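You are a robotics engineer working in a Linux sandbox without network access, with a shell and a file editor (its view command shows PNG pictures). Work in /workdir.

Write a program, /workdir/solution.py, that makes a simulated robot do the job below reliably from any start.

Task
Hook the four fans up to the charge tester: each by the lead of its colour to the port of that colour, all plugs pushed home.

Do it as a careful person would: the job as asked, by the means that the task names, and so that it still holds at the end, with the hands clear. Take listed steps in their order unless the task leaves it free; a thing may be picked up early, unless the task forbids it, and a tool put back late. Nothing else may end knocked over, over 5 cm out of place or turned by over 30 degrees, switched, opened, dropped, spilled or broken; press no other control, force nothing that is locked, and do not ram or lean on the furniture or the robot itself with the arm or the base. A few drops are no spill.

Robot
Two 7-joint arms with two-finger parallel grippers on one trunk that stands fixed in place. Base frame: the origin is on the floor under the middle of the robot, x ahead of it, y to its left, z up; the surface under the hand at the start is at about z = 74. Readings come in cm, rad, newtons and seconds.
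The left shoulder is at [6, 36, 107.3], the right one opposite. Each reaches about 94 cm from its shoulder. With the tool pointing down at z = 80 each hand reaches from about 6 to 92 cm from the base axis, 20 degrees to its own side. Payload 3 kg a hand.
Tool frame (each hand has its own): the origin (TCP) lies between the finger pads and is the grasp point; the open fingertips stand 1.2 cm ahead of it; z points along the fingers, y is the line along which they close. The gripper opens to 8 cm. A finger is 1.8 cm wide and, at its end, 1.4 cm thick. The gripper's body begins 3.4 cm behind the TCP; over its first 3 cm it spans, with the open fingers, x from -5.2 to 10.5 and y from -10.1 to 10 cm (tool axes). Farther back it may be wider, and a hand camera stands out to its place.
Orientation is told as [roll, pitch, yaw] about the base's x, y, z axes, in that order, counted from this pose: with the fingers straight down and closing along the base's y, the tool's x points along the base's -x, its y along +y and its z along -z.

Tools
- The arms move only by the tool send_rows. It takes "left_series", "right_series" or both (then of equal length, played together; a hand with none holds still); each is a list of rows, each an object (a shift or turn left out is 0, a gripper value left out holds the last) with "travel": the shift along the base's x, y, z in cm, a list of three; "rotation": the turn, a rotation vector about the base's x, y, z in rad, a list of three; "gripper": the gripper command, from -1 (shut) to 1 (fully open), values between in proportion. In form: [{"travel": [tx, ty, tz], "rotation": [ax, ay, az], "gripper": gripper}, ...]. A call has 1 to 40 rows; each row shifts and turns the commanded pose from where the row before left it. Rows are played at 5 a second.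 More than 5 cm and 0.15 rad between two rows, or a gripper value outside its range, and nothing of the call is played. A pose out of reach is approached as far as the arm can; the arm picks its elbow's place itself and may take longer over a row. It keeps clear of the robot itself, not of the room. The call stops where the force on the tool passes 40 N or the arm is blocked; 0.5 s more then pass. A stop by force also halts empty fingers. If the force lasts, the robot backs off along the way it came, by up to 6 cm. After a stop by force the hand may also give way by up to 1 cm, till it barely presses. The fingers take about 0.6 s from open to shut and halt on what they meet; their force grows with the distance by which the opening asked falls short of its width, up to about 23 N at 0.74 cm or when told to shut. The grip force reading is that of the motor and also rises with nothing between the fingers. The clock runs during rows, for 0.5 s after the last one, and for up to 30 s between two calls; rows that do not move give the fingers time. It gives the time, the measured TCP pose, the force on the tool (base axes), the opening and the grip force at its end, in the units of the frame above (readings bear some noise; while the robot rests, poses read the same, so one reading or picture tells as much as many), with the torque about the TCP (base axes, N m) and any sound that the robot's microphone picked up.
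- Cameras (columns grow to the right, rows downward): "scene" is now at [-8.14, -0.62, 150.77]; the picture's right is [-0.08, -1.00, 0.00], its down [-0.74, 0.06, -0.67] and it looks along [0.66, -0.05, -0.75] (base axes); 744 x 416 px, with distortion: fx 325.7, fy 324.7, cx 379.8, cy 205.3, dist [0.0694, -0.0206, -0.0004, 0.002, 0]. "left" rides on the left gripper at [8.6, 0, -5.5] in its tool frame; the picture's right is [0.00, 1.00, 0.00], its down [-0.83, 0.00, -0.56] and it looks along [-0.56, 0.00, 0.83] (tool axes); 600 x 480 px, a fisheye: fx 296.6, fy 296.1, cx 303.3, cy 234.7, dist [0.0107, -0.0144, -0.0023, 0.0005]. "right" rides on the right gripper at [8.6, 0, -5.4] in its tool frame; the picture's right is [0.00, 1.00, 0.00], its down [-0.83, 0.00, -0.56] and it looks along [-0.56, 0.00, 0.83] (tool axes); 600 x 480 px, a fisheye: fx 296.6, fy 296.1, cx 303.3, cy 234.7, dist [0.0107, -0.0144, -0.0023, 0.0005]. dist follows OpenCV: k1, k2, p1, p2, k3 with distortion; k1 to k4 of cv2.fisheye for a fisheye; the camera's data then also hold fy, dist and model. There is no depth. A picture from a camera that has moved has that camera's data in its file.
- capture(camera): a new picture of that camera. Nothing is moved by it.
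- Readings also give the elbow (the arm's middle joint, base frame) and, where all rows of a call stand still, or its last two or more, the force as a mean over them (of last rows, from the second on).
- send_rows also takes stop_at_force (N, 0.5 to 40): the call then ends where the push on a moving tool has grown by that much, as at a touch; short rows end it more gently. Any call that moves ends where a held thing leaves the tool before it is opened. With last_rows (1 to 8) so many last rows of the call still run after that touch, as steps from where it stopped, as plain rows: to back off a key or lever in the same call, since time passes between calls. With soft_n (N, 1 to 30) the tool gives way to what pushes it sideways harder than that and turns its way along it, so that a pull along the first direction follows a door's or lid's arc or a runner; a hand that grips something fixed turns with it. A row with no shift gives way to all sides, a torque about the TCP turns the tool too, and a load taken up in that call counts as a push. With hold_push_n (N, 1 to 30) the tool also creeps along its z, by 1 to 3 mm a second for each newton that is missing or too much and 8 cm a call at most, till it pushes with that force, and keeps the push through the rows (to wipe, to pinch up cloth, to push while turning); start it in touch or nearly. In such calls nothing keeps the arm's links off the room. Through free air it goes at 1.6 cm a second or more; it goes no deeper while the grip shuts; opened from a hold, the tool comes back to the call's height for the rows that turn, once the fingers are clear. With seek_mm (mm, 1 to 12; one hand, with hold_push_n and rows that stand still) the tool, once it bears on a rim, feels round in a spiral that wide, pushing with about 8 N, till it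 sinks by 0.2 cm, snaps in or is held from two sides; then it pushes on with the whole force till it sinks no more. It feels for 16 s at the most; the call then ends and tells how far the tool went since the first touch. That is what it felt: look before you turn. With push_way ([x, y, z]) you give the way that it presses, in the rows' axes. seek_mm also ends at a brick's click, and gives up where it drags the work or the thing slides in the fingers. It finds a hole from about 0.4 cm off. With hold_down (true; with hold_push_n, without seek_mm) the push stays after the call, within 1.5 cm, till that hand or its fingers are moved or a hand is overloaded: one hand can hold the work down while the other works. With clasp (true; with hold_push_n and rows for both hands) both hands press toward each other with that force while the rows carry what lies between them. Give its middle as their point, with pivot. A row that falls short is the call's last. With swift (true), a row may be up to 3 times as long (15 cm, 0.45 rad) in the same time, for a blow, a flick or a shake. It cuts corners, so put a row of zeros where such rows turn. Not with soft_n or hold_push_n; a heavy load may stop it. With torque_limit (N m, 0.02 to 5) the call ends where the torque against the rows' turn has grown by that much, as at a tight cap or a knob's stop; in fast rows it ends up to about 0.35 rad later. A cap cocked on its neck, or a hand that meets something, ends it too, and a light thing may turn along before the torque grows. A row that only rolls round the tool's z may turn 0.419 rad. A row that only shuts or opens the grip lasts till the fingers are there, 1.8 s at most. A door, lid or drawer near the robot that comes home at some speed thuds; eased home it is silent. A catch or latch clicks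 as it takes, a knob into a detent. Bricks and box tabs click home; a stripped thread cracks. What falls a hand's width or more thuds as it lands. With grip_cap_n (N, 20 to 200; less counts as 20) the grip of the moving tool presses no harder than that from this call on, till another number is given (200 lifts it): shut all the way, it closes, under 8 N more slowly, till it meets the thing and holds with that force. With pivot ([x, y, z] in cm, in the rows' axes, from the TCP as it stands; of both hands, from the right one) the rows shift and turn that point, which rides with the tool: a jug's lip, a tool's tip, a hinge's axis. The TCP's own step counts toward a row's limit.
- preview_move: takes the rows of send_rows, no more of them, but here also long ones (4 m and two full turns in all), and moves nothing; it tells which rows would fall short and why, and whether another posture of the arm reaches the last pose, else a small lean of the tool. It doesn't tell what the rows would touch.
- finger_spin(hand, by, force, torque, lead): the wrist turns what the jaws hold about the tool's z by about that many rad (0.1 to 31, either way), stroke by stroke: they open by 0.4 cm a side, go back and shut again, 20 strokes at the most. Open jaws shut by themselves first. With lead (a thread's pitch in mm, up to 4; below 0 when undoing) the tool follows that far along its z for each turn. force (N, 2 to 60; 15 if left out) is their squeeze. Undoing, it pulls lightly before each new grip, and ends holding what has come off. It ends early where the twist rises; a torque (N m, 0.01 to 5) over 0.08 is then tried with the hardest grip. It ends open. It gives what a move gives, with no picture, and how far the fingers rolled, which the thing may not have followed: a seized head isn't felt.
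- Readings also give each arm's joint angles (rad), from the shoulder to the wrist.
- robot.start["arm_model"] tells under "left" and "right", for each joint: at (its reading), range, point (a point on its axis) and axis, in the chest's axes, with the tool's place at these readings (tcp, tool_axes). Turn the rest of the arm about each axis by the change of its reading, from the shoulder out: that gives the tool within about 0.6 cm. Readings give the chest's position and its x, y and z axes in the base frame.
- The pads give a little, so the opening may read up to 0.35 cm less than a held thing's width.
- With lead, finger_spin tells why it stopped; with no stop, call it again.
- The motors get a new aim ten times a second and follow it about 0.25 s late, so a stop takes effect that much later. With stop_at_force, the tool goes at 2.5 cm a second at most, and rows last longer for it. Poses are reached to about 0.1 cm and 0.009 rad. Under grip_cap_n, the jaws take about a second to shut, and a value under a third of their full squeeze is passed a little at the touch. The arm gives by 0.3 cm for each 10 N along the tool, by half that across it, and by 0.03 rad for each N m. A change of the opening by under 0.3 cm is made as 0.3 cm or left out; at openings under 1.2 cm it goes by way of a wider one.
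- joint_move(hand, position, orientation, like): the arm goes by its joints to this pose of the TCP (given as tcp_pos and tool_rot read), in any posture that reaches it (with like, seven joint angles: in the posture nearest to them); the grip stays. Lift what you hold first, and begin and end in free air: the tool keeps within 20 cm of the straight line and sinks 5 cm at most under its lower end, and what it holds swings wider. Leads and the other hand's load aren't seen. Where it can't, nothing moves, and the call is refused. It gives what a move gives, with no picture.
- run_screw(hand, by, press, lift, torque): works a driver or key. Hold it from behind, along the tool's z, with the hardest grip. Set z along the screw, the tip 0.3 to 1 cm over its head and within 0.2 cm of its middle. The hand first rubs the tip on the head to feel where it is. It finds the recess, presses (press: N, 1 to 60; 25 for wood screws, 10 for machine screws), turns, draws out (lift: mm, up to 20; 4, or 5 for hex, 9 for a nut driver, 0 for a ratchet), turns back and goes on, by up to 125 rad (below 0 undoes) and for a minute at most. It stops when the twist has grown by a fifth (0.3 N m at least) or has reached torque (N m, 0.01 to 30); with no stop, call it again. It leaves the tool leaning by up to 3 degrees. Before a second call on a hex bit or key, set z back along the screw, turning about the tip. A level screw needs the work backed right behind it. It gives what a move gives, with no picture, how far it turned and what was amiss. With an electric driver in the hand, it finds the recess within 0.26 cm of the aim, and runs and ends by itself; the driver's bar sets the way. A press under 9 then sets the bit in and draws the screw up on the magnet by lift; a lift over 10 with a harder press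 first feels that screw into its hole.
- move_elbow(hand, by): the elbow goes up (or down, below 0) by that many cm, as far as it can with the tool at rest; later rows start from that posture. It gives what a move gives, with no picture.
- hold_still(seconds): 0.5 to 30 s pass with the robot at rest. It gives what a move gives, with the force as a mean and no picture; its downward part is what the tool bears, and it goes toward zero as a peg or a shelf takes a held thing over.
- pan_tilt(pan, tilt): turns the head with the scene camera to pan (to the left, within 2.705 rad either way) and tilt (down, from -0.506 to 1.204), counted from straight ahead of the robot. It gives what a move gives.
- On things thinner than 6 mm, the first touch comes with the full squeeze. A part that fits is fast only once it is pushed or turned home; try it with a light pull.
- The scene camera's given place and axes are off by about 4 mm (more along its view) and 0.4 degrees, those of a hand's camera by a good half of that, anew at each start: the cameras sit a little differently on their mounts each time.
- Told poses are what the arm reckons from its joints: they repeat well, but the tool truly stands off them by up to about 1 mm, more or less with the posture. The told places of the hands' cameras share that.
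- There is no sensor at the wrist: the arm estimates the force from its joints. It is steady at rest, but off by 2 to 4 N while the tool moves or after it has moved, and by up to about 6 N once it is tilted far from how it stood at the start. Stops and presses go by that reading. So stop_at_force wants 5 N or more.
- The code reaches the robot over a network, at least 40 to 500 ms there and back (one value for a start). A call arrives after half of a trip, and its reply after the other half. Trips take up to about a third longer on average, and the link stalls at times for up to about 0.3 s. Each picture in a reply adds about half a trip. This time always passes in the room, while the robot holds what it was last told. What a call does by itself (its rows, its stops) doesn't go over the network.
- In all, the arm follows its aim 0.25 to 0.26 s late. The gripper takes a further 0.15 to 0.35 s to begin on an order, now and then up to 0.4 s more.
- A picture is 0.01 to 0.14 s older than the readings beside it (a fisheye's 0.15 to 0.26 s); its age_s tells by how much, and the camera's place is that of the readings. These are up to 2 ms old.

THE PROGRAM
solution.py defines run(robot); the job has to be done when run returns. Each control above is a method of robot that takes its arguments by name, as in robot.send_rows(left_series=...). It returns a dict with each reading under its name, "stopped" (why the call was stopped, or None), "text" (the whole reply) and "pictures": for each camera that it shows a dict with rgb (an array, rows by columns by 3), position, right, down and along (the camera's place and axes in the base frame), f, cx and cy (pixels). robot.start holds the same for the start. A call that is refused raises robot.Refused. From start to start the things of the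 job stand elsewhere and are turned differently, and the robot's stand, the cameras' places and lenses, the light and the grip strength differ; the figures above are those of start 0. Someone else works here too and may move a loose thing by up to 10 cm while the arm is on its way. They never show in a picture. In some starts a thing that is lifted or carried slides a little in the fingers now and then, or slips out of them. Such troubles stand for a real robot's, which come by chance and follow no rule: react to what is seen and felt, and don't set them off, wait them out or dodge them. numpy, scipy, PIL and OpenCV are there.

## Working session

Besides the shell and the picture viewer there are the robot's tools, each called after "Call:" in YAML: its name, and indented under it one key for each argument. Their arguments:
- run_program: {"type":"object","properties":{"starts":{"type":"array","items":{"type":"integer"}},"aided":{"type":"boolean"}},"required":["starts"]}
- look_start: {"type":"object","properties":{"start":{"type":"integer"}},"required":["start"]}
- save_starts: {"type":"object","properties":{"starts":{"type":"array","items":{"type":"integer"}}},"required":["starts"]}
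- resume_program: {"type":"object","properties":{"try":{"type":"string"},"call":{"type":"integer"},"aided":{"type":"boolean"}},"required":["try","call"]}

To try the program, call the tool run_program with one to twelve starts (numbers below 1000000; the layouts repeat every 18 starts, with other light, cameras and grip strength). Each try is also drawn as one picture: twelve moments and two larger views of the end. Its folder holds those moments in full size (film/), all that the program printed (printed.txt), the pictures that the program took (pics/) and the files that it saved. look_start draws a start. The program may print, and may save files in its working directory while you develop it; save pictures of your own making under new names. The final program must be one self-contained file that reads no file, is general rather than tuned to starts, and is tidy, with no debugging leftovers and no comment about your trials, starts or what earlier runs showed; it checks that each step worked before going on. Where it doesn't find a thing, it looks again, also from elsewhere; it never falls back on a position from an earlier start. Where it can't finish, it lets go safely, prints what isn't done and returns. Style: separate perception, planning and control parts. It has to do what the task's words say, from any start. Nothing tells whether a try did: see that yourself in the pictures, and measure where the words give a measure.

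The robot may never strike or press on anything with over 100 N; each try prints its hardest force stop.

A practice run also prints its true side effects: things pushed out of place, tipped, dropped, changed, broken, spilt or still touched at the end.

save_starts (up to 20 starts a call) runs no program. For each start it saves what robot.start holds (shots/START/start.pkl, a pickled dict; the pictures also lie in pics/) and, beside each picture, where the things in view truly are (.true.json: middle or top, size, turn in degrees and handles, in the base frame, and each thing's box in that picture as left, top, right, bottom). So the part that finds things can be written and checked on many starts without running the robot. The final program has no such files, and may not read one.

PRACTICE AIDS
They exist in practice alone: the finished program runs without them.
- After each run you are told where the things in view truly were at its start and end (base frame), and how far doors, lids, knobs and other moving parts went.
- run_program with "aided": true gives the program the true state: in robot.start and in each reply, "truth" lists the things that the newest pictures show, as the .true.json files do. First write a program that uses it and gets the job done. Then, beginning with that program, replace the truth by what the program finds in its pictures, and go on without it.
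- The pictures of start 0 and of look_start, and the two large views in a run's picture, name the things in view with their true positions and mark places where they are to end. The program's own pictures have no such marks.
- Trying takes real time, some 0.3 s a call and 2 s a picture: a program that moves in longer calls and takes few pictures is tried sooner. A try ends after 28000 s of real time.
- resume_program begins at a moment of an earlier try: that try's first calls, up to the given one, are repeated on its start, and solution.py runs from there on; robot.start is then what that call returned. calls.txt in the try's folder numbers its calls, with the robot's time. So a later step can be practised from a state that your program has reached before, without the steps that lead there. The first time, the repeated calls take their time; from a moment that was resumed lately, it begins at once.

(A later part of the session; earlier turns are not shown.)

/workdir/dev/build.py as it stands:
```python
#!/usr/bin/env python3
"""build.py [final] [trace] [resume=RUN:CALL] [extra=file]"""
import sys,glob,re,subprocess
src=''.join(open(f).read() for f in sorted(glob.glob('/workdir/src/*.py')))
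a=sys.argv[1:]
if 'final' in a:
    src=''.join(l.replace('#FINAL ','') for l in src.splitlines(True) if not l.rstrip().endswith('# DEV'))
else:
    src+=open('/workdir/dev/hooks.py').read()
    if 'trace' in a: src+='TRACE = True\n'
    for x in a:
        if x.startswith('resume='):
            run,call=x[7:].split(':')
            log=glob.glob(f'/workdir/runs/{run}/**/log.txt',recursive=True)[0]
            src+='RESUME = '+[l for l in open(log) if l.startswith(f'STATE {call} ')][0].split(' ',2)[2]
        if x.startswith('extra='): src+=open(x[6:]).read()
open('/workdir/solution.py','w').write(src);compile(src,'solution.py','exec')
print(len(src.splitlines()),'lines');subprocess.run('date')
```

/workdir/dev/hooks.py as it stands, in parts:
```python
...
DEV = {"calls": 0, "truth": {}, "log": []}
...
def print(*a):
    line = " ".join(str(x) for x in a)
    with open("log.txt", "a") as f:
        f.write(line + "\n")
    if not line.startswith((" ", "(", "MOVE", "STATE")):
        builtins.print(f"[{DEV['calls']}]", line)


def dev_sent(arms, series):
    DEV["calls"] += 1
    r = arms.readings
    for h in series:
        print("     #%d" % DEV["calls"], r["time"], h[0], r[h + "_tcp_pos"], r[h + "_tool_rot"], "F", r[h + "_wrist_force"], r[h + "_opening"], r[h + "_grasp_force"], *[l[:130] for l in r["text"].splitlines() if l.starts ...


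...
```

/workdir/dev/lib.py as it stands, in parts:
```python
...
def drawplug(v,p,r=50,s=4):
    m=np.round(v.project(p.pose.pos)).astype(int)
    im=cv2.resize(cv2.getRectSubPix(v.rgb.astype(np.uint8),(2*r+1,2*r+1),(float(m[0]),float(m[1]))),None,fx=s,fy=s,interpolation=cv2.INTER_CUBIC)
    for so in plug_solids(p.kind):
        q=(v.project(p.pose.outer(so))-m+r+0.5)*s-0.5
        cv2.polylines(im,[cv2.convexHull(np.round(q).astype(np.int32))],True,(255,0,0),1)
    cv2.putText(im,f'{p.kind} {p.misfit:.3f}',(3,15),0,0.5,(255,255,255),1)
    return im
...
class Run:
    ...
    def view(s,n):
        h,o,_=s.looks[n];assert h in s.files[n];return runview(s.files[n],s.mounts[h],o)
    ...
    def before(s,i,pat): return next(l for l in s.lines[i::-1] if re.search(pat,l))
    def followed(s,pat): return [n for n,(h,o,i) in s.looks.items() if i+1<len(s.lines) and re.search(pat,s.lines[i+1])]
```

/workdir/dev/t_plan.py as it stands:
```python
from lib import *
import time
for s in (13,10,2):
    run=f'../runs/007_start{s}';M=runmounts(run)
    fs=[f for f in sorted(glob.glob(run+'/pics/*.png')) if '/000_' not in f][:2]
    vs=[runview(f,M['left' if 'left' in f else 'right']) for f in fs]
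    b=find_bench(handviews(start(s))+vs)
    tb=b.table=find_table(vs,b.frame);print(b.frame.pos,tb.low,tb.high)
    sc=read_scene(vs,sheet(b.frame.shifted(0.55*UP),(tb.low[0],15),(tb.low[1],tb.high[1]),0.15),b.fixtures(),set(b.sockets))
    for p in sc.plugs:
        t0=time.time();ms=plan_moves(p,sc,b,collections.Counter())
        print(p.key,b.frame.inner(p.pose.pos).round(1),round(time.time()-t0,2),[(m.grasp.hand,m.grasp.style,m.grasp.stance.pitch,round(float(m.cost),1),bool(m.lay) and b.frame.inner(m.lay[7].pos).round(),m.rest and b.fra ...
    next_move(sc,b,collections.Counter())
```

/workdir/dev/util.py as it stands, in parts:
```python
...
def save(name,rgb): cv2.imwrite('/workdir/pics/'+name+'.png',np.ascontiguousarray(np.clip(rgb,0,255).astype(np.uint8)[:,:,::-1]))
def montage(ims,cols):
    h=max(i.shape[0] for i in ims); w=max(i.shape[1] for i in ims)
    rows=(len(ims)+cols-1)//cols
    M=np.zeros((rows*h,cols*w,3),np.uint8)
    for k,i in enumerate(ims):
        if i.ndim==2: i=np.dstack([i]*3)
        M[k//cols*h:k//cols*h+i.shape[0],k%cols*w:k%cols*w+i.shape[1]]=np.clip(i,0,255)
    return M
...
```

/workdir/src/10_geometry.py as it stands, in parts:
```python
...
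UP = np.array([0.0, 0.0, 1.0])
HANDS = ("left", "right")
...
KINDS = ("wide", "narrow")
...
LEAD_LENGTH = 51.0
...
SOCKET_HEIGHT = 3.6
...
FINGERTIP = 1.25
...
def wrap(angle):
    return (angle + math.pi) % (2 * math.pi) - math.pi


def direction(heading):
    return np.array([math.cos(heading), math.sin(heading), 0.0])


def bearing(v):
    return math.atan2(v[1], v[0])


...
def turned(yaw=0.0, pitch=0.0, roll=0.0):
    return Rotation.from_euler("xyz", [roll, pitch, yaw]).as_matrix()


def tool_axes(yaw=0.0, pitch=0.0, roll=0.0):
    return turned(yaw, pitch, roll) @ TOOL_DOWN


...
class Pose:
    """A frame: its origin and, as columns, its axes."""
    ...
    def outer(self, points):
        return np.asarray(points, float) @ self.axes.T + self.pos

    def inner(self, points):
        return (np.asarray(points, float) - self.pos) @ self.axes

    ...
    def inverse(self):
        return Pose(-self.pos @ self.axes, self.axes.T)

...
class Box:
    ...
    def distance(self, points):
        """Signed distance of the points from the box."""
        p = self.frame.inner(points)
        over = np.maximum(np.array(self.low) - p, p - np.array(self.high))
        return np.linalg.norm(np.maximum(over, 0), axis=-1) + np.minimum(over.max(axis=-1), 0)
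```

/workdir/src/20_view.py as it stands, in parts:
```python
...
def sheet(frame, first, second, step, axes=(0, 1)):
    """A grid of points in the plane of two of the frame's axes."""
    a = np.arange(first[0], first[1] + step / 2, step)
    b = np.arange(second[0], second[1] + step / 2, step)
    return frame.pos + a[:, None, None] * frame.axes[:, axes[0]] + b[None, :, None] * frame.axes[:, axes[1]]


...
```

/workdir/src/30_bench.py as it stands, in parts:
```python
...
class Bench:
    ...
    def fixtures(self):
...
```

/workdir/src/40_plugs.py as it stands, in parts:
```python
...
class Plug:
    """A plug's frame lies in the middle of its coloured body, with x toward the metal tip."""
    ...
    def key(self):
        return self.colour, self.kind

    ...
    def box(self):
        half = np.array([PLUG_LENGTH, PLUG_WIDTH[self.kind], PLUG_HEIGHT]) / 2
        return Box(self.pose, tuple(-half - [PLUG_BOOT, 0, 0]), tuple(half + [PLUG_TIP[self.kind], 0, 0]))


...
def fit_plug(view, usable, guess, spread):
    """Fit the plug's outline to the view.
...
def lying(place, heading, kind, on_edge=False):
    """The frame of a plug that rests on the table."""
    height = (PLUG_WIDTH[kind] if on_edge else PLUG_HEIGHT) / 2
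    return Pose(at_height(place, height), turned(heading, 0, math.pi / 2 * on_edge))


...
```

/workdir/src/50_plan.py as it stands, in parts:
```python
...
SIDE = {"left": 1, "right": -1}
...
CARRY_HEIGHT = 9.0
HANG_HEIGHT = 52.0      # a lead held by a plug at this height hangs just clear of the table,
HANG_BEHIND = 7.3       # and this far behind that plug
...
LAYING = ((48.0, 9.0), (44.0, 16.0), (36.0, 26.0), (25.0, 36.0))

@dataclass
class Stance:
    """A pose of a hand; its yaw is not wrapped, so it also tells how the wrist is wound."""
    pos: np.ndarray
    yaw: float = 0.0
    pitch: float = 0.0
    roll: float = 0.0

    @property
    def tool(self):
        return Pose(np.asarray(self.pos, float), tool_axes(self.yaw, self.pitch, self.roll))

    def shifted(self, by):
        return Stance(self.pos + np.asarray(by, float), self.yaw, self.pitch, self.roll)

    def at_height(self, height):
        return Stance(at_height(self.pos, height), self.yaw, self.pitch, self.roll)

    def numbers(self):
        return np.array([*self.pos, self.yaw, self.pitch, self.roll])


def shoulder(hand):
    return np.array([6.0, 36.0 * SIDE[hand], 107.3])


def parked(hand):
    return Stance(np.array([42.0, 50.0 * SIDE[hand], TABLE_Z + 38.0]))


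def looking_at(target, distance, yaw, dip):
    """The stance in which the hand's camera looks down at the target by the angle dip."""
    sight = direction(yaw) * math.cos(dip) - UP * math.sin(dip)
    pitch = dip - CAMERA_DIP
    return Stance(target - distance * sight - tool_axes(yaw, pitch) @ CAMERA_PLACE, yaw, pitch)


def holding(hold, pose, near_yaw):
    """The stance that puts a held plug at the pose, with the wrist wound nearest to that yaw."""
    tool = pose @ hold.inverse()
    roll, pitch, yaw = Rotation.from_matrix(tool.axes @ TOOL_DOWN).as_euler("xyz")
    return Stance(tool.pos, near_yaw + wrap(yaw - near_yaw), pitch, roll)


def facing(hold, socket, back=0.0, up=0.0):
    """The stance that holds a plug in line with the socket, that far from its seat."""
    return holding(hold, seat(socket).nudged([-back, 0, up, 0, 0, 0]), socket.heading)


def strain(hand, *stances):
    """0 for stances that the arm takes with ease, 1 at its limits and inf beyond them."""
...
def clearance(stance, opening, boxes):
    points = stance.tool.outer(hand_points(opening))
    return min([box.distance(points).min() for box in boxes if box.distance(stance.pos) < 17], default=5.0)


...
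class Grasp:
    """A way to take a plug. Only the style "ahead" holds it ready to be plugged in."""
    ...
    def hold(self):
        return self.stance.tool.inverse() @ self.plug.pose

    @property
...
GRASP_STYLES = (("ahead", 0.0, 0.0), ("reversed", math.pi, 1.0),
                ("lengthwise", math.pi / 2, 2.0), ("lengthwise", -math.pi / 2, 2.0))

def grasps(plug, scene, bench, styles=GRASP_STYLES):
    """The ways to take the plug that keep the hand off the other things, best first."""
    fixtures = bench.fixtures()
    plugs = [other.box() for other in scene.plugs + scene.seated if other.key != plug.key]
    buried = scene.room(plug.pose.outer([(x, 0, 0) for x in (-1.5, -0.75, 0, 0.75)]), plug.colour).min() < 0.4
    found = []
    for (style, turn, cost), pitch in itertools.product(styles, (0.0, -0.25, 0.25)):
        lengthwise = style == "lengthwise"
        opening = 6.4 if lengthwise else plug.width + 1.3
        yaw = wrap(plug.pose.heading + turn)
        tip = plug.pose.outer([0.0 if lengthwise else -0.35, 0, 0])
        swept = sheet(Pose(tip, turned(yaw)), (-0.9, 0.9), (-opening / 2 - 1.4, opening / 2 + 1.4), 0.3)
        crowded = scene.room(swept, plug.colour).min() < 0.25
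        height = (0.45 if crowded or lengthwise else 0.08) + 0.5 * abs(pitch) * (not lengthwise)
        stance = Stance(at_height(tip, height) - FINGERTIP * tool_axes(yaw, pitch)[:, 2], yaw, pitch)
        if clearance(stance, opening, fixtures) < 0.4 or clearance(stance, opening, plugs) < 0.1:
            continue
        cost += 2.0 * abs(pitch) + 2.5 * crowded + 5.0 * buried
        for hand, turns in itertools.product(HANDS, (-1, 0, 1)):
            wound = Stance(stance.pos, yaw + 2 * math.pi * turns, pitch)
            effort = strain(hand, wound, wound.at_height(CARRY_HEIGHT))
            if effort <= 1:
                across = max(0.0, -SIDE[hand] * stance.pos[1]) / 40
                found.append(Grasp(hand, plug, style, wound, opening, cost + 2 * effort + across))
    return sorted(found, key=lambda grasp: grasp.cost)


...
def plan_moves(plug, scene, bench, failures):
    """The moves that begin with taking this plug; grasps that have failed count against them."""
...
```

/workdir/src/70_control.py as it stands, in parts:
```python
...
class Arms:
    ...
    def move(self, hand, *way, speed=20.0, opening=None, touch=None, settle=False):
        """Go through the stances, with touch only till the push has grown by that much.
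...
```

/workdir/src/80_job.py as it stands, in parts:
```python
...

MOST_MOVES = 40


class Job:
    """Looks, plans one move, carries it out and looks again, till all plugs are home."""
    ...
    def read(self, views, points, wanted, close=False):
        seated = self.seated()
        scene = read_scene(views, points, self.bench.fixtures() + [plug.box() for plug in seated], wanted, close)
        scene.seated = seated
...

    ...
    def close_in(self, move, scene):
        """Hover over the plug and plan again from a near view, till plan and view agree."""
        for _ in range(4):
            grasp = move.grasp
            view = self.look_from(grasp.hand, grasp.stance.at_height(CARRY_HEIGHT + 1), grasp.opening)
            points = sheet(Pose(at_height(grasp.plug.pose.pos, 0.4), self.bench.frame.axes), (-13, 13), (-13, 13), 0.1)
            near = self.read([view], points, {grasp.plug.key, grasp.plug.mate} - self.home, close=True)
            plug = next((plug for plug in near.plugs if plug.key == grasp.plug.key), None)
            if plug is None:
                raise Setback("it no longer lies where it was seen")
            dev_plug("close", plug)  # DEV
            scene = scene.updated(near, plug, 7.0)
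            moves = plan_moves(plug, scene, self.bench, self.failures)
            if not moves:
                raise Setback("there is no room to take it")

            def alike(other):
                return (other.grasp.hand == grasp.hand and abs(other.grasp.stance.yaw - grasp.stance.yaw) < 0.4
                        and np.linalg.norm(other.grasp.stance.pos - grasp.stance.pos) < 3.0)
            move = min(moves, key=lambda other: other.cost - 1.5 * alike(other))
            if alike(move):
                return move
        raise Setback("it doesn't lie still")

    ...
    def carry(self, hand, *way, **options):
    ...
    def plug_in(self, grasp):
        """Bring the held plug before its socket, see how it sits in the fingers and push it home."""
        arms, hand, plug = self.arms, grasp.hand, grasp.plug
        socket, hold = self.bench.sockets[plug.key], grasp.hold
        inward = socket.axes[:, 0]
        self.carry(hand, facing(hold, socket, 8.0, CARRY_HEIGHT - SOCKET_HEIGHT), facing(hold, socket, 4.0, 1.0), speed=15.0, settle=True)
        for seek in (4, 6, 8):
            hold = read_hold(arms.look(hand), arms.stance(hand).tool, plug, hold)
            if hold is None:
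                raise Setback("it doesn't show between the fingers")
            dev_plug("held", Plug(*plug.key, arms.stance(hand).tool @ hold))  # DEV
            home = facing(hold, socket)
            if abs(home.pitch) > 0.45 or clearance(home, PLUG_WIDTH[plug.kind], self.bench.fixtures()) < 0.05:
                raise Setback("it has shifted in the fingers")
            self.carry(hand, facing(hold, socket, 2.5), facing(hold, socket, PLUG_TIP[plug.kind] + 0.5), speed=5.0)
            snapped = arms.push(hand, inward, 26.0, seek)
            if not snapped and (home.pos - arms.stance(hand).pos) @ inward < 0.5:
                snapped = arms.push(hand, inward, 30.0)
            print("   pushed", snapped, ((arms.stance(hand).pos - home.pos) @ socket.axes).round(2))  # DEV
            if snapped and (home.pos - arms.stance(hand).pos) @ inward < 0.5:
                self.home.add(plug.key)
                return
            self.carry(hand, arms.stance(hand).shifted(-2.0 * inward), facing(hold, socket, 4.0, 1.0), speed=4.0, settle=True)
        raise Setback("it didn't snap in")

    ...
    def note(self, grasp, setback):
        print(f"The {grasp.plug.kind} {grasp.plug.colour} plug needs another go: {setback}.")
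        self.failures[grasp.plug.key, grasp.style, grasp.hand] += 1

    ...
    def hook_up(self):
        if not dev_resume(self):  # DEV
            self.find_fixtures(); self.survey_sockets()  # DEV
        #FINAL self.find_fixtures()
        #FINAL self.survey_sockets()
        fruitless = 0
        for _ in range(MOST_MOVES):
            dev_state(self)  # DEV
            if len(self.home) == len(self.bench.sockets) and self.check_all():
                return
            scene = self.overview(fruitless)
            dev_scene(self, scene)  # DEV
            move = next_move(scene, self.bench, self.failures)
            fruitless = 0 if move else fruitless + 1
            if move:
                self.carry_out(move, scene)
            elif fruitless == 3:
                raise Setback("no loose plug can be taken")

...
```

```bash
cd /workdir && cat > dev/ed.py <<'E'
def sub(path, a, b):
    path='/workdir/'+path
    s=open(path).read(); assert s.count(a)==1,(path,s.count(a),a); open(path,'w').write(s.replace(a,b,1))
def cut(path, a, b, new):
    """replace from the start of a up to the start of b (None: the end)"""
    path='/workdir/'+path
    s=open(path).read(); assert s.count(a)==1,(path,s.count(a),a); i=s.index(a); j=len(s) if b is None else s.index(b,i)
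    open(path,'w').write(s[:i]+new+s[j:])
E
cd dev; python3 - <<'E'
from ed import *
P='src/50_plan.py'
cut(P,'def grasps(plug',None,'''@dataclass
class Move:
    """What to do next: take a plug, carry it by way of some stances, and plug it in or set it down."""
    grasp: Grasp
    cost: float
    draw: list = field(default_factory=list)    # pulls the lead out from among the others, till it hangs
    lay: list = field(default_factory=list)     # turns the hanging lead round and lays it down
    rest: Stance = None                         # where to set the plug down, if it is not plugged in


def by_cost(options):
    return sorted((option for option in options if option and option.cost < math.inf), key=lambda option: option.cost)


def bow(bench, colour):
    """Points along the lead as it will lie once both its plugs are in."""
    a, b = (bench.sockets[colour, kind].outer([-3.5, 0, 0]) for kind in KINDS)
    half = np.linalg.norm(b - a) / 2
    depth = math.sqrt(max(2 * ((LEAD_LENGTH - 5) / math.pi) ** 2 - half ** 2, 1.0))
    angles = np.linspace(0, math.pi, 40)[:, None]
    return (a + b) / 2 + np.cos(angles) * (a - b) / 2 - np.sin(angles) * depth * bench.frame.axes[:, 0]


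class Planner:
    """Finds the moves that a scene allows. Grasps that have failed before count against them."""

    def __init__(self, scene, bench, failures):
        self.scene, self.bench, self.failures = scene, bench, failures
        self.fixtures = bench.fixtures()
        self._lay_spots = {}

    def next_move(self):
        """The best move of all, or None. A lead that is plugged in at one end is finished first."""
        begun = {plug.colour for plug in self.scene.seated}
        options = []
        for plug in self.scene.plugs:
            order = -8.0 if plug.colour in begun else self.covering(plug.colour)
            options += [(move.cost + order, move) for move in self.moves(plug)[:1]]
        print("   options", [(m.grasp.plug.key, round(float(m.cost), 1), round(float(c), 1)) for c, m in options])  # DEV
        return min(options, key=lambda option: option[0])[1] if options else None

    def moves(self, plug):
        """The moves that begin with taking this plug, best first."""
        grasps = self.grasps(plug)
        if plug.kind == "narrow" and self.anchor(plug) is None:
            return by_cost(self.pull(grasp) for grasp in grasps[:4])
        moves = by_cost(self.plugging(grasp) for grasp in grasps)
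        if not moves or moves[0].cost > 3.0:
            moves += [self.shift(grasp) for grasp in grasps[:3]]
        return by_cost(moves)

    def covering(self, colour):
        """How much the lead, once hooked up, would be in the way of the others' wide plugs."""
        gaps = [np.linalg.norm((bow(self.bench, colour) - plug.pose.pos)[:, :2], axis=1).min()
                for plug in self.scene.plugs if plug.kind == "wide" and plug.colour != colour]
        return sum(1.5 * max(0.0, 7.0 - gap) for gap in gaps)

    def crowding(self, plug):
        room = self.scene.room(plug.pose.outer([(x, 0, 0) for x in (-3, 0, 3)]), plug.colour)
        return 0.8 * np.maximum(6.0 - room, 0).mean()

    def anchor(self, plug):
        """Where the plug's cord comes from, if the lead's other plug is in."""
        return next((other.pose.outer([-4, 0, 0]) for other in self.scene.seated if other.key == plug.mate), None)

    def grasps(self, plug, styles=GRASP_STYLES):
        """The ways to take the plug that keep the hand off the other things, best first."""
        scene, found = self.scene, []
        plugs = [other.box() for other in scene.plugs + scene.seated if other.key != plug.key]
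        buried = scene.room(plug.pose.outer([(x, 0, 0) for x in (-1.5, -0.75, 0, 0.75)]), plug.colour).min() < 0.4
        for (style, turn, cost), pitch in itertools.product(styles, (0.0, -0.25, 0.25)):
            lengthwise = style == "lengthwise"
            opening = 6.4 if lengthwise else plug.width + 1.3
            yaw = wrap(plug.pose.heading + turn)
            tip = plug.pose.outer([0.0 if lengthwise else -0.35, 0, 0])
            swept = sheet(Pose(tip, turned(yaw)), (-0.9, 0.9), (-opening / 2 - 1.4, opening / 2 + 1.4), 0.3)
            crowded = scene.room(swept, plug.colour).min() < 0.25
            height = (0.45 if crowded or lengthwise else 0.08) + 0.5 * abs(pitch) * (not lengthwise)
            stance = Stance(at_height(tip, height) - FINGERTIP * tool_axes(yaw, pitch)[:, 2], yaw, pitch)
            if clearance(stance, opening, self.fixtures) < 0.4 or clearance(stance, opening, plugs) < 0.1:
                continue
            cost += 2.0 * abs(pitch) + 2.5 * crowded + 5.0 * buried
            for hand, turns in itertools.product(HANDS, (-1, 0, 1)):
                wound = Stance(stance.pos, yaw + 2 * math.pi * turns, pitch)
                effort = strain(hand, wound, wound.at_height(CARRY_HEIGHT))
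                across = max(0.0, -SIDE[hand] * stance.pos[1]) / 40
                failed = self.failures[plug.key, style]
                found.append(Grasp(hand, plug, style, wound, opening, cost + 2 * effort + across + 1.2 * failed))
        return by_cost(found)

    def plugging_cost(self, grasp):
        if not grasp.ready:
            return math.inf
        return grasp.cost + 2 * strain(grasp.hand, facing(grasp.hold, self.bench.sockets[grasp.plug.key]))

    def plugging(self, grasp):
        """The move that plugs the plug in; a loose lead is first laid the right way round."""
        cost = self.plugging_cost(grasp)
        if cost == math.inf or self.anchor(grasp.plug) is not None or self.lies_right(grasp.plug):
            return Move(grasp, cost)

        def at(place, height, heading):
            return holding(grasp.hold, Pose(at_height(place, height), turned(heading)), heading)

        start = grasp.stance.yaw
        for later, spot in self.lay_spots(grasp.plug):
            foot, heading = spot.outer([2.0, 0, 0]), wrap(spot.heading + math.pi)
            turn = [at(foot + HANG_BEHIND * direction(a), HANG_HEIGHT, a) for a in np.linspace(start, heading, 7)]
            outward = max(0.0, (turn[0].pos - grasp.stance.pos) @ direction(start))
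            draw = [at(grasp.plug.pose.pos + 0.8 * outward * direction(start), 16.0, start), turn[0]]
            lay = turn[1:] + [at(foot + way * direction(heading), height, heading) for height, way in LAYING]
            effort = strain(grasp.hand, *draw, *lay)
            if effort <= 1:
                return Move(grasp, cost + 0.5 * later + effort, draw, lay)
        return None

    def sides(self, plug):
        """How far to the left the plug's socket lies, and 1 if its mate's lies farther left, else -1."""
        here, there = (self.bench.frame.inner(self.bench.sockets[key].pos)[1] for key in (plug.key, plug.mate))
        return here, math.copysign(1, there - here)

    def lies_right(self, plug):
        """Whether the lead already runs from this plug toward the side of its other socket."""
        mate = next((other for other in self.scene.plugs if other.key == plug.mate), None)
        if mate is None:
            return False
        here, side = self.sides(plug)
        own, other = side * (self.bench.frame.inner([plug.pose.pos, mate.pose.pos])[:, 1] - here)
        return 25 < other < 52 and own < 12 and side * math.sin(mate.pose.heading - self.bench.frame.heading) > 0.5

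    def lay_spots(self, plug):
        """Where to lay the lead's other plug so that the lead will lie in a plain bow; best first."""
        if plug.key not in self._lay_spots:
            frame, spots = self.bench.frame, []
            here, side = self.sides(plug)
            for depth, slack in itertools.product(np.arange(14, 27, 2.0), (0, 3, 6)):
                place = frame.outer([-depth, here + side * (LEAD_LENGTH - 0.5 * depth - slack), 0])
                mate = Plug(*plug.mate, lying(place, frame.heading + side * math.pi / 2, plug.mate[1]))
                later = min(map(self.plugging_cost, self.grasps(mate, GRASP_STYLES[:1])), default=math.inf)
                if self.bench.table.distance(place) < -6:
                    spots.append((min(later, 6.0) + self.crowding(mate) + 0.12 * abs(depth - 19) + 0.1 * slack, mate.pose))
            self._lay_spots[plug.key] = sorted(spots, key=lambda spot: spot[0])[:8]
        return self._lay_spots[plug.key]

    def shift(self, grasp):
        """The move that sets the plug down nearby, where it can be taken and plugged in."""
        plug, anchor, spots = grasp.plug, self.anchor(grasp.plug), []
        trail = plug.pose.outer([-30, 0, 0]) if anchor is None else anchor
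        for place in sheet(self.bench.frame, (-28, -14), (-52, 52), 2.0).reshape(-1, 3):
            way, span = np.linalg.norm(place - plug.pose.pos), np.linalg.norm(place - trail)
            if way > 3 and (anchor is None or 22 < span < 43) and self.bench.table.distance(place) < -6:
                there = Plug(*plug.key, lying(place, bearing(place - trail), plug.kind))
                bowing = max(0.0, np.linalg.norm(plug.pose.pos - trail) - span)
                spots.append((0.06 * way + 0.1 * bowing + self.crowding(there), there))
        moves = []
        for cost, there in sorted(spots, key=lambda spot: spot[0])[:150]:
            pose = lying(there.pose.pos, there.pose.heading, plug.kind, plug.on_edge).shifted(0.2 * UP)
            rest = holding(grasp.hold, pose, grasp.stance.yaw + wrap(pose.heading - plug.pose.heading))
            if strain(grasp.hand, rest, rest.at_height(CARRY_HEIGHT)) < 0.8 and clearance(rest, grasp.opening, self.fixtures) > 0.5:
                later = next(filter(None, map(self.plugging, self.grasps(there, GRASP_STYLES[:1]))), None)
                if later:
                    moves.append(Move(grasp, grasp.cost + 1.5 + cost + later.cost, rest=rest))
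            if len(moves) == 4:
                break
        return min(moves, key=lambda move: move.cost, default=None)

    def pull(self, grasp):
        """The move that drags a loose lead along by one plug, to bring out the other one."""
        pose, moves = grasp.plug.pose, []
        for turn, way in itertools.product(np.linspace(-1.2, 1.2, 9), (14.0, 10.0, 6.0)):
            place = pose.pos + way * direction(pose.heading + turn) + 0.2 * UP
            rest = holding(grasp.hold, Pose(place, turned(turn / 3) @ pose.axes), grasp.stance.yaw)
            if (self.bench.table.distance(place) < -6 and strain(grasp.hand, rest) < 0.8
                    and clearance(rest, grasp.opening, self.fixtures) > 1.0):
                cost = 0.1 * abs(self.bench.frame.inner(place)[0] + 22) + 0.15 * (14 - way * math.cos(turn))
                moves.append(Move(grasp, grasp.cost + 9.0 + cost, rest=rest))
        return min(moves, key=lambda move: move.cost, default=None)
''')
sub(P,'''        if cost == math.inf or self.anchor(grasp.plug) is not None or self.lies_right(grasp.plug):
''','''        if cost == math.inf:
            return None
        if self.anchor(grasp.plug) is not None or self.lies_right(grasp.plug):
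''')
sub(P,'''        return self.stance.tool.inverse() @ self.plug.pose
''','''        """The plug's frame in the tool's."""
        plug = self.plug
        return self.stance.tool.inverse() @ lying(plug.pose.pos, plug.pose.heading, plug.kind, plug.on_edge)
''')
J='src/80_job.py'
sub(J,'plan_moves(plug, scene, self.bench, self.failures)','Planner(scene, self.bench, self.failures).moves(plug)')
sub(J,'next_move(scene, self.bench, self.failures)','Planner(scene, self.bench, self.failures).next_move()')
sub(J,'grasp.plug.key, grasp.style, grasp.hand]','grasp.plug.key, grasp.style]')
sub(J,'''        self.carry(hand, facing(hold, socket, 8.0, CARRY_HEIGHT - SOCKET_HEIGHT), facing(hold, socket, 4.0, 1.0), speed=15.0, settle=True)
        for seek in (4, 6, 8):
''','''        way = [facing(hold, socket, STAGING + 2, CARRY_HEIGHT - SOCKET_HEIGHT)]
        for seek in (4, 6, 8):
            self.carry(hand, *way, facing(hold, socket, STAGING, 0.5), speed=15.0, settle=True)
''')
sub(J,'''            self.carry(hand, arms.stance(hand).shifted(-2.0 * inward), facing(hold, socket, 4.0, 1.0), speed=4.0, settle=True)
''','''            self.carry(hand, arms.stance(hand).shifted(-2.5 * inward), speed=3.0)
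            way = []
''')
sub(J,'PLUG_TIP[plug.kind] + 0.5), speed=5.0)','PLUG_TIP[plug.kind] + 0.5), speed=7.0)')
sub(J,'abs(home.pitch) > 0.45','abs(home.pitch) > 0.55')
sub(J,'MOST_MOVES = 40\n','MOST_MOVES = 40\nMOST_MOVES = 20  # DEV\nSTAGING = 9.0   # this far from its seat a held plug shows against the bare table\n')
sub('dev/hooks.py','''*[l[:130] for l in r["text"].splitlines() if l.startswith(("heard", "the ", "stop", "row"))])''','''"q", *np.round(r[h + "_joint angles"], 1), *[l[:230].replace("; the commanded pose is now the measured one", "") for l in r["text"].splitlines() if not l.startswith(("left_", "right_", "chest", "head", "time", "left joints", "right joints"))])''')
E
sed -i 's/plan_moves(p,sc,b,collections.Counter())/Planner(sc,b,collections.Counter()).moves(p)/; s/    next_move(sc,b,collections.Counter())/    Planner(sc,b,collections.Counter()).next_move()/' t_plan.py; python3 t_plan.py | grep -v narrow.\)\ | cut -c1-150; ./build.py
```

```text
[ 62.6 -12.   74. ] (np.float64(-34.00000000000009), np.float64(-60.39999999999972), -50) (50, np.float64(60.400000000001995), 50)
('pink', 'wide') [-17.9  36.4   0.5] 0.12 [('left', 'ahead', 0.0, 0.2, array([-18.,  26.,  45.]), None), ('left', 'ahead', -0.25, 1.2, array([-18.,  2
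('yellow', 'wide') [ -3.  -28.4   0.5] 0.17 [('right', 'lengthwise', -0.25, 4.7, False, array([-14., -28.,   2.])), ('right', 'lengthwise', 0.25, 4.7,
('green', 'wide') [-26.2  33.    0.5] 0.14 [('left', 'ahead', 0.25, 2.8, array([-18.,  36.,  45.]), None)]
('blue', 'wide') [-19.8 -23.2   0.5] 0.1 [('right', 'ahead', 0.0, 0.1, array([-18., -26.,  45.]), None), ('right', 'ahead', -0.25, 0.6, array([-18., -
   options [(('pink', 'wide'), 0.2, 0.2), (('pink', 'narrow'), 9.2, 9.2), (('yellow', 'narrow'), 13.2, 15.4), (('yellow', 'wide'), 4.7, 7.0), (('green
[77.4 -2.  74. ] (np.float64(-34.00000000000009), np.float64(-60.39999999999972), -50) (50, np.float64(60.400000000001995), 50)
('pink', 'wide') [-15.9  31.6   0.5] 0.21 [('left', 'lengthwise', 0.0, 5.3, False, array([-20.,  36.,   2.])), ('left', 'lengthwise', 0.0, 5.3, False,
('yellow', 'wide') [-13.4 -20.7   0.5] 0.2 [('right', 'lengthwise', 0.0, 4.9, False, array([-14., -36.,   2.])), ('right', 'lengthwise', 0.0, 4.9, Fal
('green', 'wide') [-28.9  25.7   0.5] 0.09 [('left', 'ahead', 0.0, 0.8, array([-18.,  36.,  45.]), None), ('left', 'ahead', -0.25, 1.0, array([-18.,  
('blue', 'wide') [-18.5 -26.4   0.5] 0.08 [('right', 'ahead', -0.25, 0.6, array([-18., -26.,  45.]), None), ('right', 'ahead', 0.0, 1.8, array([-18., 
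   options [(('pink', 'narrow'), 13.9, 13.9), (('pink', 'wide'), 5.3, 5.3), (('yellow', 'narrow'), 11.6, 11.6), (('yellow', 'wide'), 4.9, 4.9), (('gre
[ 72.579 -12.097  74.   ] (np.float64(-34.40000000000009), np.float64(-60.79999999999972), -50) (50, np.float64(60.00000000000199), 50)
('pink', 'wide') [-14.3  30.2   0.5] 0.1 [('left', 'ahead', -0.25, 2.9, array([-18.,  26.,  45.]), None)]
('yellow', 'wide') [ -5.7 -17.4   0.5] 0.2 [('right', 'lengthwise', 0.0, 4.6, False, array([-18., -30.,   2.])), ('right', 'lengthwise', -0.25, 5.1, F
('green', 'wide') [-27.3  30.3   0.5] 0.11 [('left', 'ahead', 0.0, 1.0, array([-18.,  36.,  45.]), None), ('left', 'ahead', -0.25, 1.2, array([-18.,  
('blue', 'wide') [ -8.3 -31.4   0.5] 0.21 [('right', 'lengthwise', 0.0, 3.9, False, array([-14., -32.,   2.])), ('right', 'lengthwise', -0.25, 4.4, Fa
   options [(('pink', 'narrow'), 11.9, 11.9), (('pink', 'wide'), 2.9, 2.9), (('yellow', 'narrow'), 12.7, 12.7), (('yellow', 'wide'), 4.6, 4.6), (('gre
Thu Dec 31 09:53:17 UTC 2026
1460 lines
```

Call:
run_program:
  starts: [13,0,10]
  aided: true

```text
start 13: the program ran to its end; ended at 766 s after 325 calls; force stops 0; side effects: none; picture: runs/012_start13/film.png
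truly, at the start (base frame, cm): pink lead middle [45.8, -1.2, 74.2]; wide pink plug middle [44.9, 24.4, 74.5], turned 1.0 degrees; narrow pink plug middle [46.5, -26.6, 74.5], turned 179.0 degrees; green lead middle [37.3, -4.6, 74.2]; wide green plug middle [36.6, 21.0, 74.5], turned 2.0 degrees; narrow green plug middle [38.0, -30.1, 74.5], turned -178.0 degrees; yellow lead middle [60.4, -14.7, 74.2]; wide yellow plug middle [59.6, -40.3, 74.5], turned 178.0 degrees; narrow yellow plug middle [61.1, 10.8, 74.5], turned -2.0 degrees; blue lead middle [42.4, -9.7, 74.3]; wide blue plug middle [42.8, -35.2, 74.5], turned 180.0 degrees; narrow blue plug middle [46.7, 14.9, 74.7], turned -22.0 degrees
truly, at the end (base frame, cm): pink lead middle [44.7, 4.6, 74.4]; wide pink plug middle [49.2, -15.6, 74.7], turned -119.0 degrees; narrow pink plug middle [49.9, 28.4, 74.5], turned -6.0 degrees; green lead middle [40.2, 17.5, 74.4]; wide green plug middle [48.7, -4.9, 74.8], turned -134.0 degrees; narrow green plug middle [43.8, 41.6, 74.5], turned -23.0 degrees; yellow lead middle [39.3, -38.2, 74.3]; wide yellow plug middle [48.8, -18.5, 74.6], turned -70.0 degrees; narrow yellow plug middle [41.1, -63.0, 74.5], turned -174.0 degrees; blue lead middle [44.4, -9.6, 74.2]; wide blue plug middle [42.8, -34.9, 74.5], turned -176.0 degrees; narrow blue plug middle [47.4, 15.8, 74.5], turned -4.0 degrees
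[35] The wide pink plug needs another go: it doesn't show between the fingers.
[50] The wide pink plug needs another go: it doesn't show between the fingers.
[65] The wide pink plug needs another go: it doesn't show between the fingers.
[82] The wide green plug needs another go: it doesn't show between the fingers.
[97] The wide green plug needs another go: it doesn't show between the fingers.
[112] The wide green plug needs another go: it doesn't show between the fingers.
[127] The wide green plug needs another go: it doesn't show between the fingers.
[142] The wide green plug needs another go: it doesn't show between the fingers.
[157] The wide green plug needs another go: it doesn't show between the fingers.
[172] The wide green plug needs another go: it doesn't show between the fingers.
[187] The wide green plug needs another go: it doesn't show between the fingers.
[202] The wide green plug needs another go: it doesn't show between the fingers.
[234] The wide yellow plug needs another go: it doesn't show between the fingers.
[277] The wide yellow plug needs another go: it doesn't show between the fingers.
[292] The wide green plug needs another go: it doesn't show between the fingers.
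[307] The wide green plug needs another go: it doesn't show between the fingers.
[325] Not done; plugs not home: wide pink, narrow pink, wide yellow, narrow yellow, wide green, narrow green, wide blue, narrow blue.

start 0: the program ran to its end; ended at 685 s after 327 calls; force stops 0; side effects: none; picture: runs/012_start0/film.png
truly, at the start (base frame, cm): pink lead middle [57.3, -20.5, 74.3]; wide pink plug middle [63.2, 4.4, 74.6], turned -14.0 degrees; narrow pink plug middle [51.5, -45.3, 74.5], turned 164.0 degrees; green lead middle [42.8, -19.5, 74.2]; wide green plug middle [39.7, 5.9, 74.5], turned 7.0 degrees; narrow green plug middle [45.8, -44.8, 74.5], turned -173.0 degrees; yellow lead middle [61.2, 3.4, 74.2]; wide yellow plug middle [66.9, -21.5, 74.5], turned -167.0 degrees; narrow yellow plug middle [55.5, 28.2, 74.5], turned 13.0 degrees; blue lead middle [47.8, -13.0, 74.2]; wide blue plug middle [51.1, -38.4, 74.5], turned -175.0 degrees; narrow blue plug middle [44.1, 12.2, 74.5], turned 8.0 degrees
truly, at the end (base frame, cm): pink lead middle [47.3, 9.4, 74.7]; wide pink plug middle [54.8, -10.5, 74.9], turned -120.0 degrees; narrow pink plug middle [50.4, 33.7, 74.5], turned -6.0 degrees; green lead middle [45.4, 12.4, 74.4]; wide green plug middle [48.4, -12.8, 74.8], turned -170.0 degrees; narrow green plug middle [43.5, 37.7, 74.5], turned 4.0 degrees; yellow lead middle [48.8, 16.2, 74.3]; wide yellow plug middle [51.9, -9.2, 74.5], turned -177.0 degrees; narrow yellow plug middle [44.1, 41.2, 74.5], turned 11.0 degrees; blue lead middle [45.3, -33.8, 74.3]; wide blue plug middle [47.2, -8.4, 74.6], turned -3.0 degrees; narrow blue plug middle [43.6, -59.2, 74.5], turned 176.0 degrees
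[35] The wide blue plug needs another go: it doesn't show between the fingers.
[50] The wide blue plug needs another go: it doesn't show between the fingers.
[65] The wide blue plug needs another go: it doesn't show between the fingers.
[80] The wide blue plug needs another go: it doesn't show between the fingers.
[95] The wide blue plug needs another go: it doesn't show between the fingers.
[110] The wide blue plug needs another go: it doesn't show between the fingers.
[125] The wide blue plug needs another go: it doesn't show between the fingers.
[140] The wide blue plug needs another go: it doesn't show between the fingers.
[155] The wide blue plug needs another go: it doesn't show between the fingers.
[206] The wide green plug needs another go: it has shifted in the fingers.
[221] The wide green plug needs another go: it doesn't show between the fingers.
[236] The wide green plug needs another go: it doesn't show between the fingers.
[323] The wide pink plug needs another go: it doesn't show between the fingers.
[327] Not done; plugs not home: wide pink, narrow pink, wide yellow, narrow yellow, wide green, narrow green, wide blue, narrow blue.

start 10: the program ran to its end; ended at 722 s after 326 calls; force stops 0; side effects: none; picture: runs/012_start10/film.png
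truly, at the start (base frame, cm): pink lead middle [60.6, 4.0, 74.2]; wide pink plug middle [61.5, 29.6, 74.5], turned -3.0 degrees; narrow pink plug middle [61.6, -21.4, 74.5], turned -173.0 degrees; green lead middle [48.8, -1.9, 74.2]; wide green plug middle [48.6, 23.7, 74.5], turned 0.0 degrees; narrow green plug middle [48.9, -27.3, 74.5], turned -180.0 degrees; yellow lead middle [64.5, 2.9, 74.2]; wide yellow plug middle [64.1, -22.7, 74.5], turned 180.0 degrees; narrow yellow plug middle [64.9, 28.4, 74.5], turned -1.0 degrees; blue lead middle [57.5, -2.8, 74.2]; wide blue plug middle [59.0, -28.4, 74.5], turned -177.0 degrees; narrow blue plug middle [56.3, 22.6, 74.5], turned 3.0 degrees
truly, at the end (base frame, cm): pink lead middle [60.6, 4.0, 74.2]; wide pink plug middle [61.5, 29.5, 74.5], turned -3.0 degrees; narrow pink plug middle [61.6, -21.4, 74.5], turned -173.0 degrees; green lead middle [53.9, 21.6, 74.3]; wide green plug middle [60.3, -2.7, 74.7], turned -154.0 degrees; narrow green plug middle [55.2, 46.5, 74.5], turned -14.0 degrees; yellow lead middle [54.8, -32.3, 74.3]; wide yellow plug middle [63.7, -9.9, 74.6], turned -45.0 degrees; narrow yellow plug middle [58.3, -56.2, 74.5], turned -152.0 degrees; blue lead middle [55.4, -18.7, 74.5]; wide blue plug middle [63.8, 2.6, 74.8], turned -57.0 degrees; narrow blue plug middle [57.2, -43.4, 74.5], turned -175.0 degrees
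[35] The wide green plug needs another go: it doesn't show between the fingers.
[50] The wide green plug needs another go: it doesn't show between the fingers.
[81] The wide yellow plug needs another go: it doesn't show between the fingers.
[96] The wide yellow plug needs another go: it doesn't show between the fingers.
[111] The wide yellow plug needs another go: it doesn't show between the fingers.
[126] The wide green plug needs another go: it doesn't show between the fingers.
[141] The wide yellow plug needs another go: it doesn't show between the fingers.
[156] The wide green plug needs another go: it doesn't show between the fingers.
[171] The wide yellow plug needs another go: it doesn't show between the fingers.
[186] The wide green plug needs another go: it doesn't show between the fingers.
[201] The wide yellow plug needs another go: it doesn't show between the fingers.
[216] The wide green plug needs another go: it doesn't show between the fingers.
[231] The wide yellow plug needs another go: it doesn't show between the fingers.
[246] The wide green plug needs another go: it doesn't show between the fingers.
[261] The wide yellow plug needs another go: it doesn't show between the fingers.
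[276] The wide green plug needs another go: it doesn't show between the fingers.
[291] The wide yellow plug needs another go: it doesn't show between the fingers.
[308] The wide blue plug needs another go: it doesn't show between the fingers.
[326] Not done; plugs not home: wide pink, narrow pink, wide yellow, narrow yellow, wide green, narrow green, wide blue, narrow blue.
```

```bash
cd /workdir/dev; grep -h "hold misfit" ../runs/012_*/log.txt | awk '{printf "%s ", $3}'; cat > t_hold.py <<'E'
from lib import *
ims=[]
for name in ('012_start13','012_start0','012_start10'):
    r=Run(name)
    for n in r.followed('hold misfit')[::4][:4]:
        v=r.view(n);i=r.looks[n][2];key=eval(re.search(r"\(.*?\)",r.before(i,'^MOVE'))[0]);print(n,key,r.lines[i+1][:150])
        st=Stance(*(lambda a:(a[:3],*a[3:]))(np.array(re.search(r'\[(.*?)\]',r.before(i,'^MOVE'))[1].split(),float)))
        hold=st.tool.inverse()@lying(st.tool.outer([0,0,FINGERTIP])+0.35*direction(st.yaw),st.yaw,key[1])
        g=Plug(*key,v.tool@hold);f=fit_plug(v,np.ones_like(v.clear),g,(0.3, 0.03, 0.15, 0.01, 0.08, 0.01))
        ims+=[drawplug(v,g,75,2),drawplug(v,f,75,2)]
save('a',montage(ims,6))
E
python3 t_hold.py
```

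```text
0.438 0.591 0.594 0.591 0.597 0.612 0.61 0.607 0.638 0.008 0.009 0.522 0.558 0.397 0.571 0.405 0.536 0.655 0.648 0.566 0.612 0.373 0.624 0.596 0.596 0.559 0.601 0.591 0.623 0.62 0.605 0.503 0.44 0.566 0.574 0.413 0.512 0.665 0.695 0.521 0.665 0.617 0.667 0.632 0.481 0.493 0.49 0.599 35 ('pink', 'wide')       hold misfit 0.44 [-0.15 -0.05  0.12] [ 0.001 -0.05  -0.003]
97 ('green', 'wide')       hold misfit 0.512 [-0.22  0.    0.33] [-0.002  0.16   0.004]
157 ('green', 'wide')       hold misfit 0.665 [-0.14  0.03  0.36] [-0.002  0.154  0.002]
234 ('yellow', 'wide')       hold misfit 0.481 [-0.21  0.02  0.1 ] [-0.001 -0.084 -0.009]
35 ('blue', 'wide')       hold misfit 0.438 [ 0.16  0.02 -0.11] [-0.002 -0.052 -0.004]
95 ('blue', 'wide')       hold misfit 0.597 [-0.2   0.01  0.3 ] [-0.001  0.157  0.007]
155 ('blue', 'wide')       hold misfit 0.638 [-0.15 -0.01  0.35] [-0.     0.176  0.001]
236 ('green', 'wide')       hold misfit 0.558 [-0.16  0.    0.26] [ 0.     0.097 -0.004]
35 ('green', 'wide')       hold misfit 0.571 [-0.03  0.05  0.14] [-0.    -0.026  0.002]
111 ('yellow', 'wide')       hold misfit 0.648 [-0.17  0.    0.35] [-0.001  0.116 -0.006]
171 ('yellow', 'wide')       hold misfit 0.624 [-0.17  0.03  0.28] [-0.001  0.104 -0.005]
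231 ('yellow', 'wide')       hold misfit 0.601 [-0.21  0.02  0.37] [-0.002  0.106 -0.004]
```

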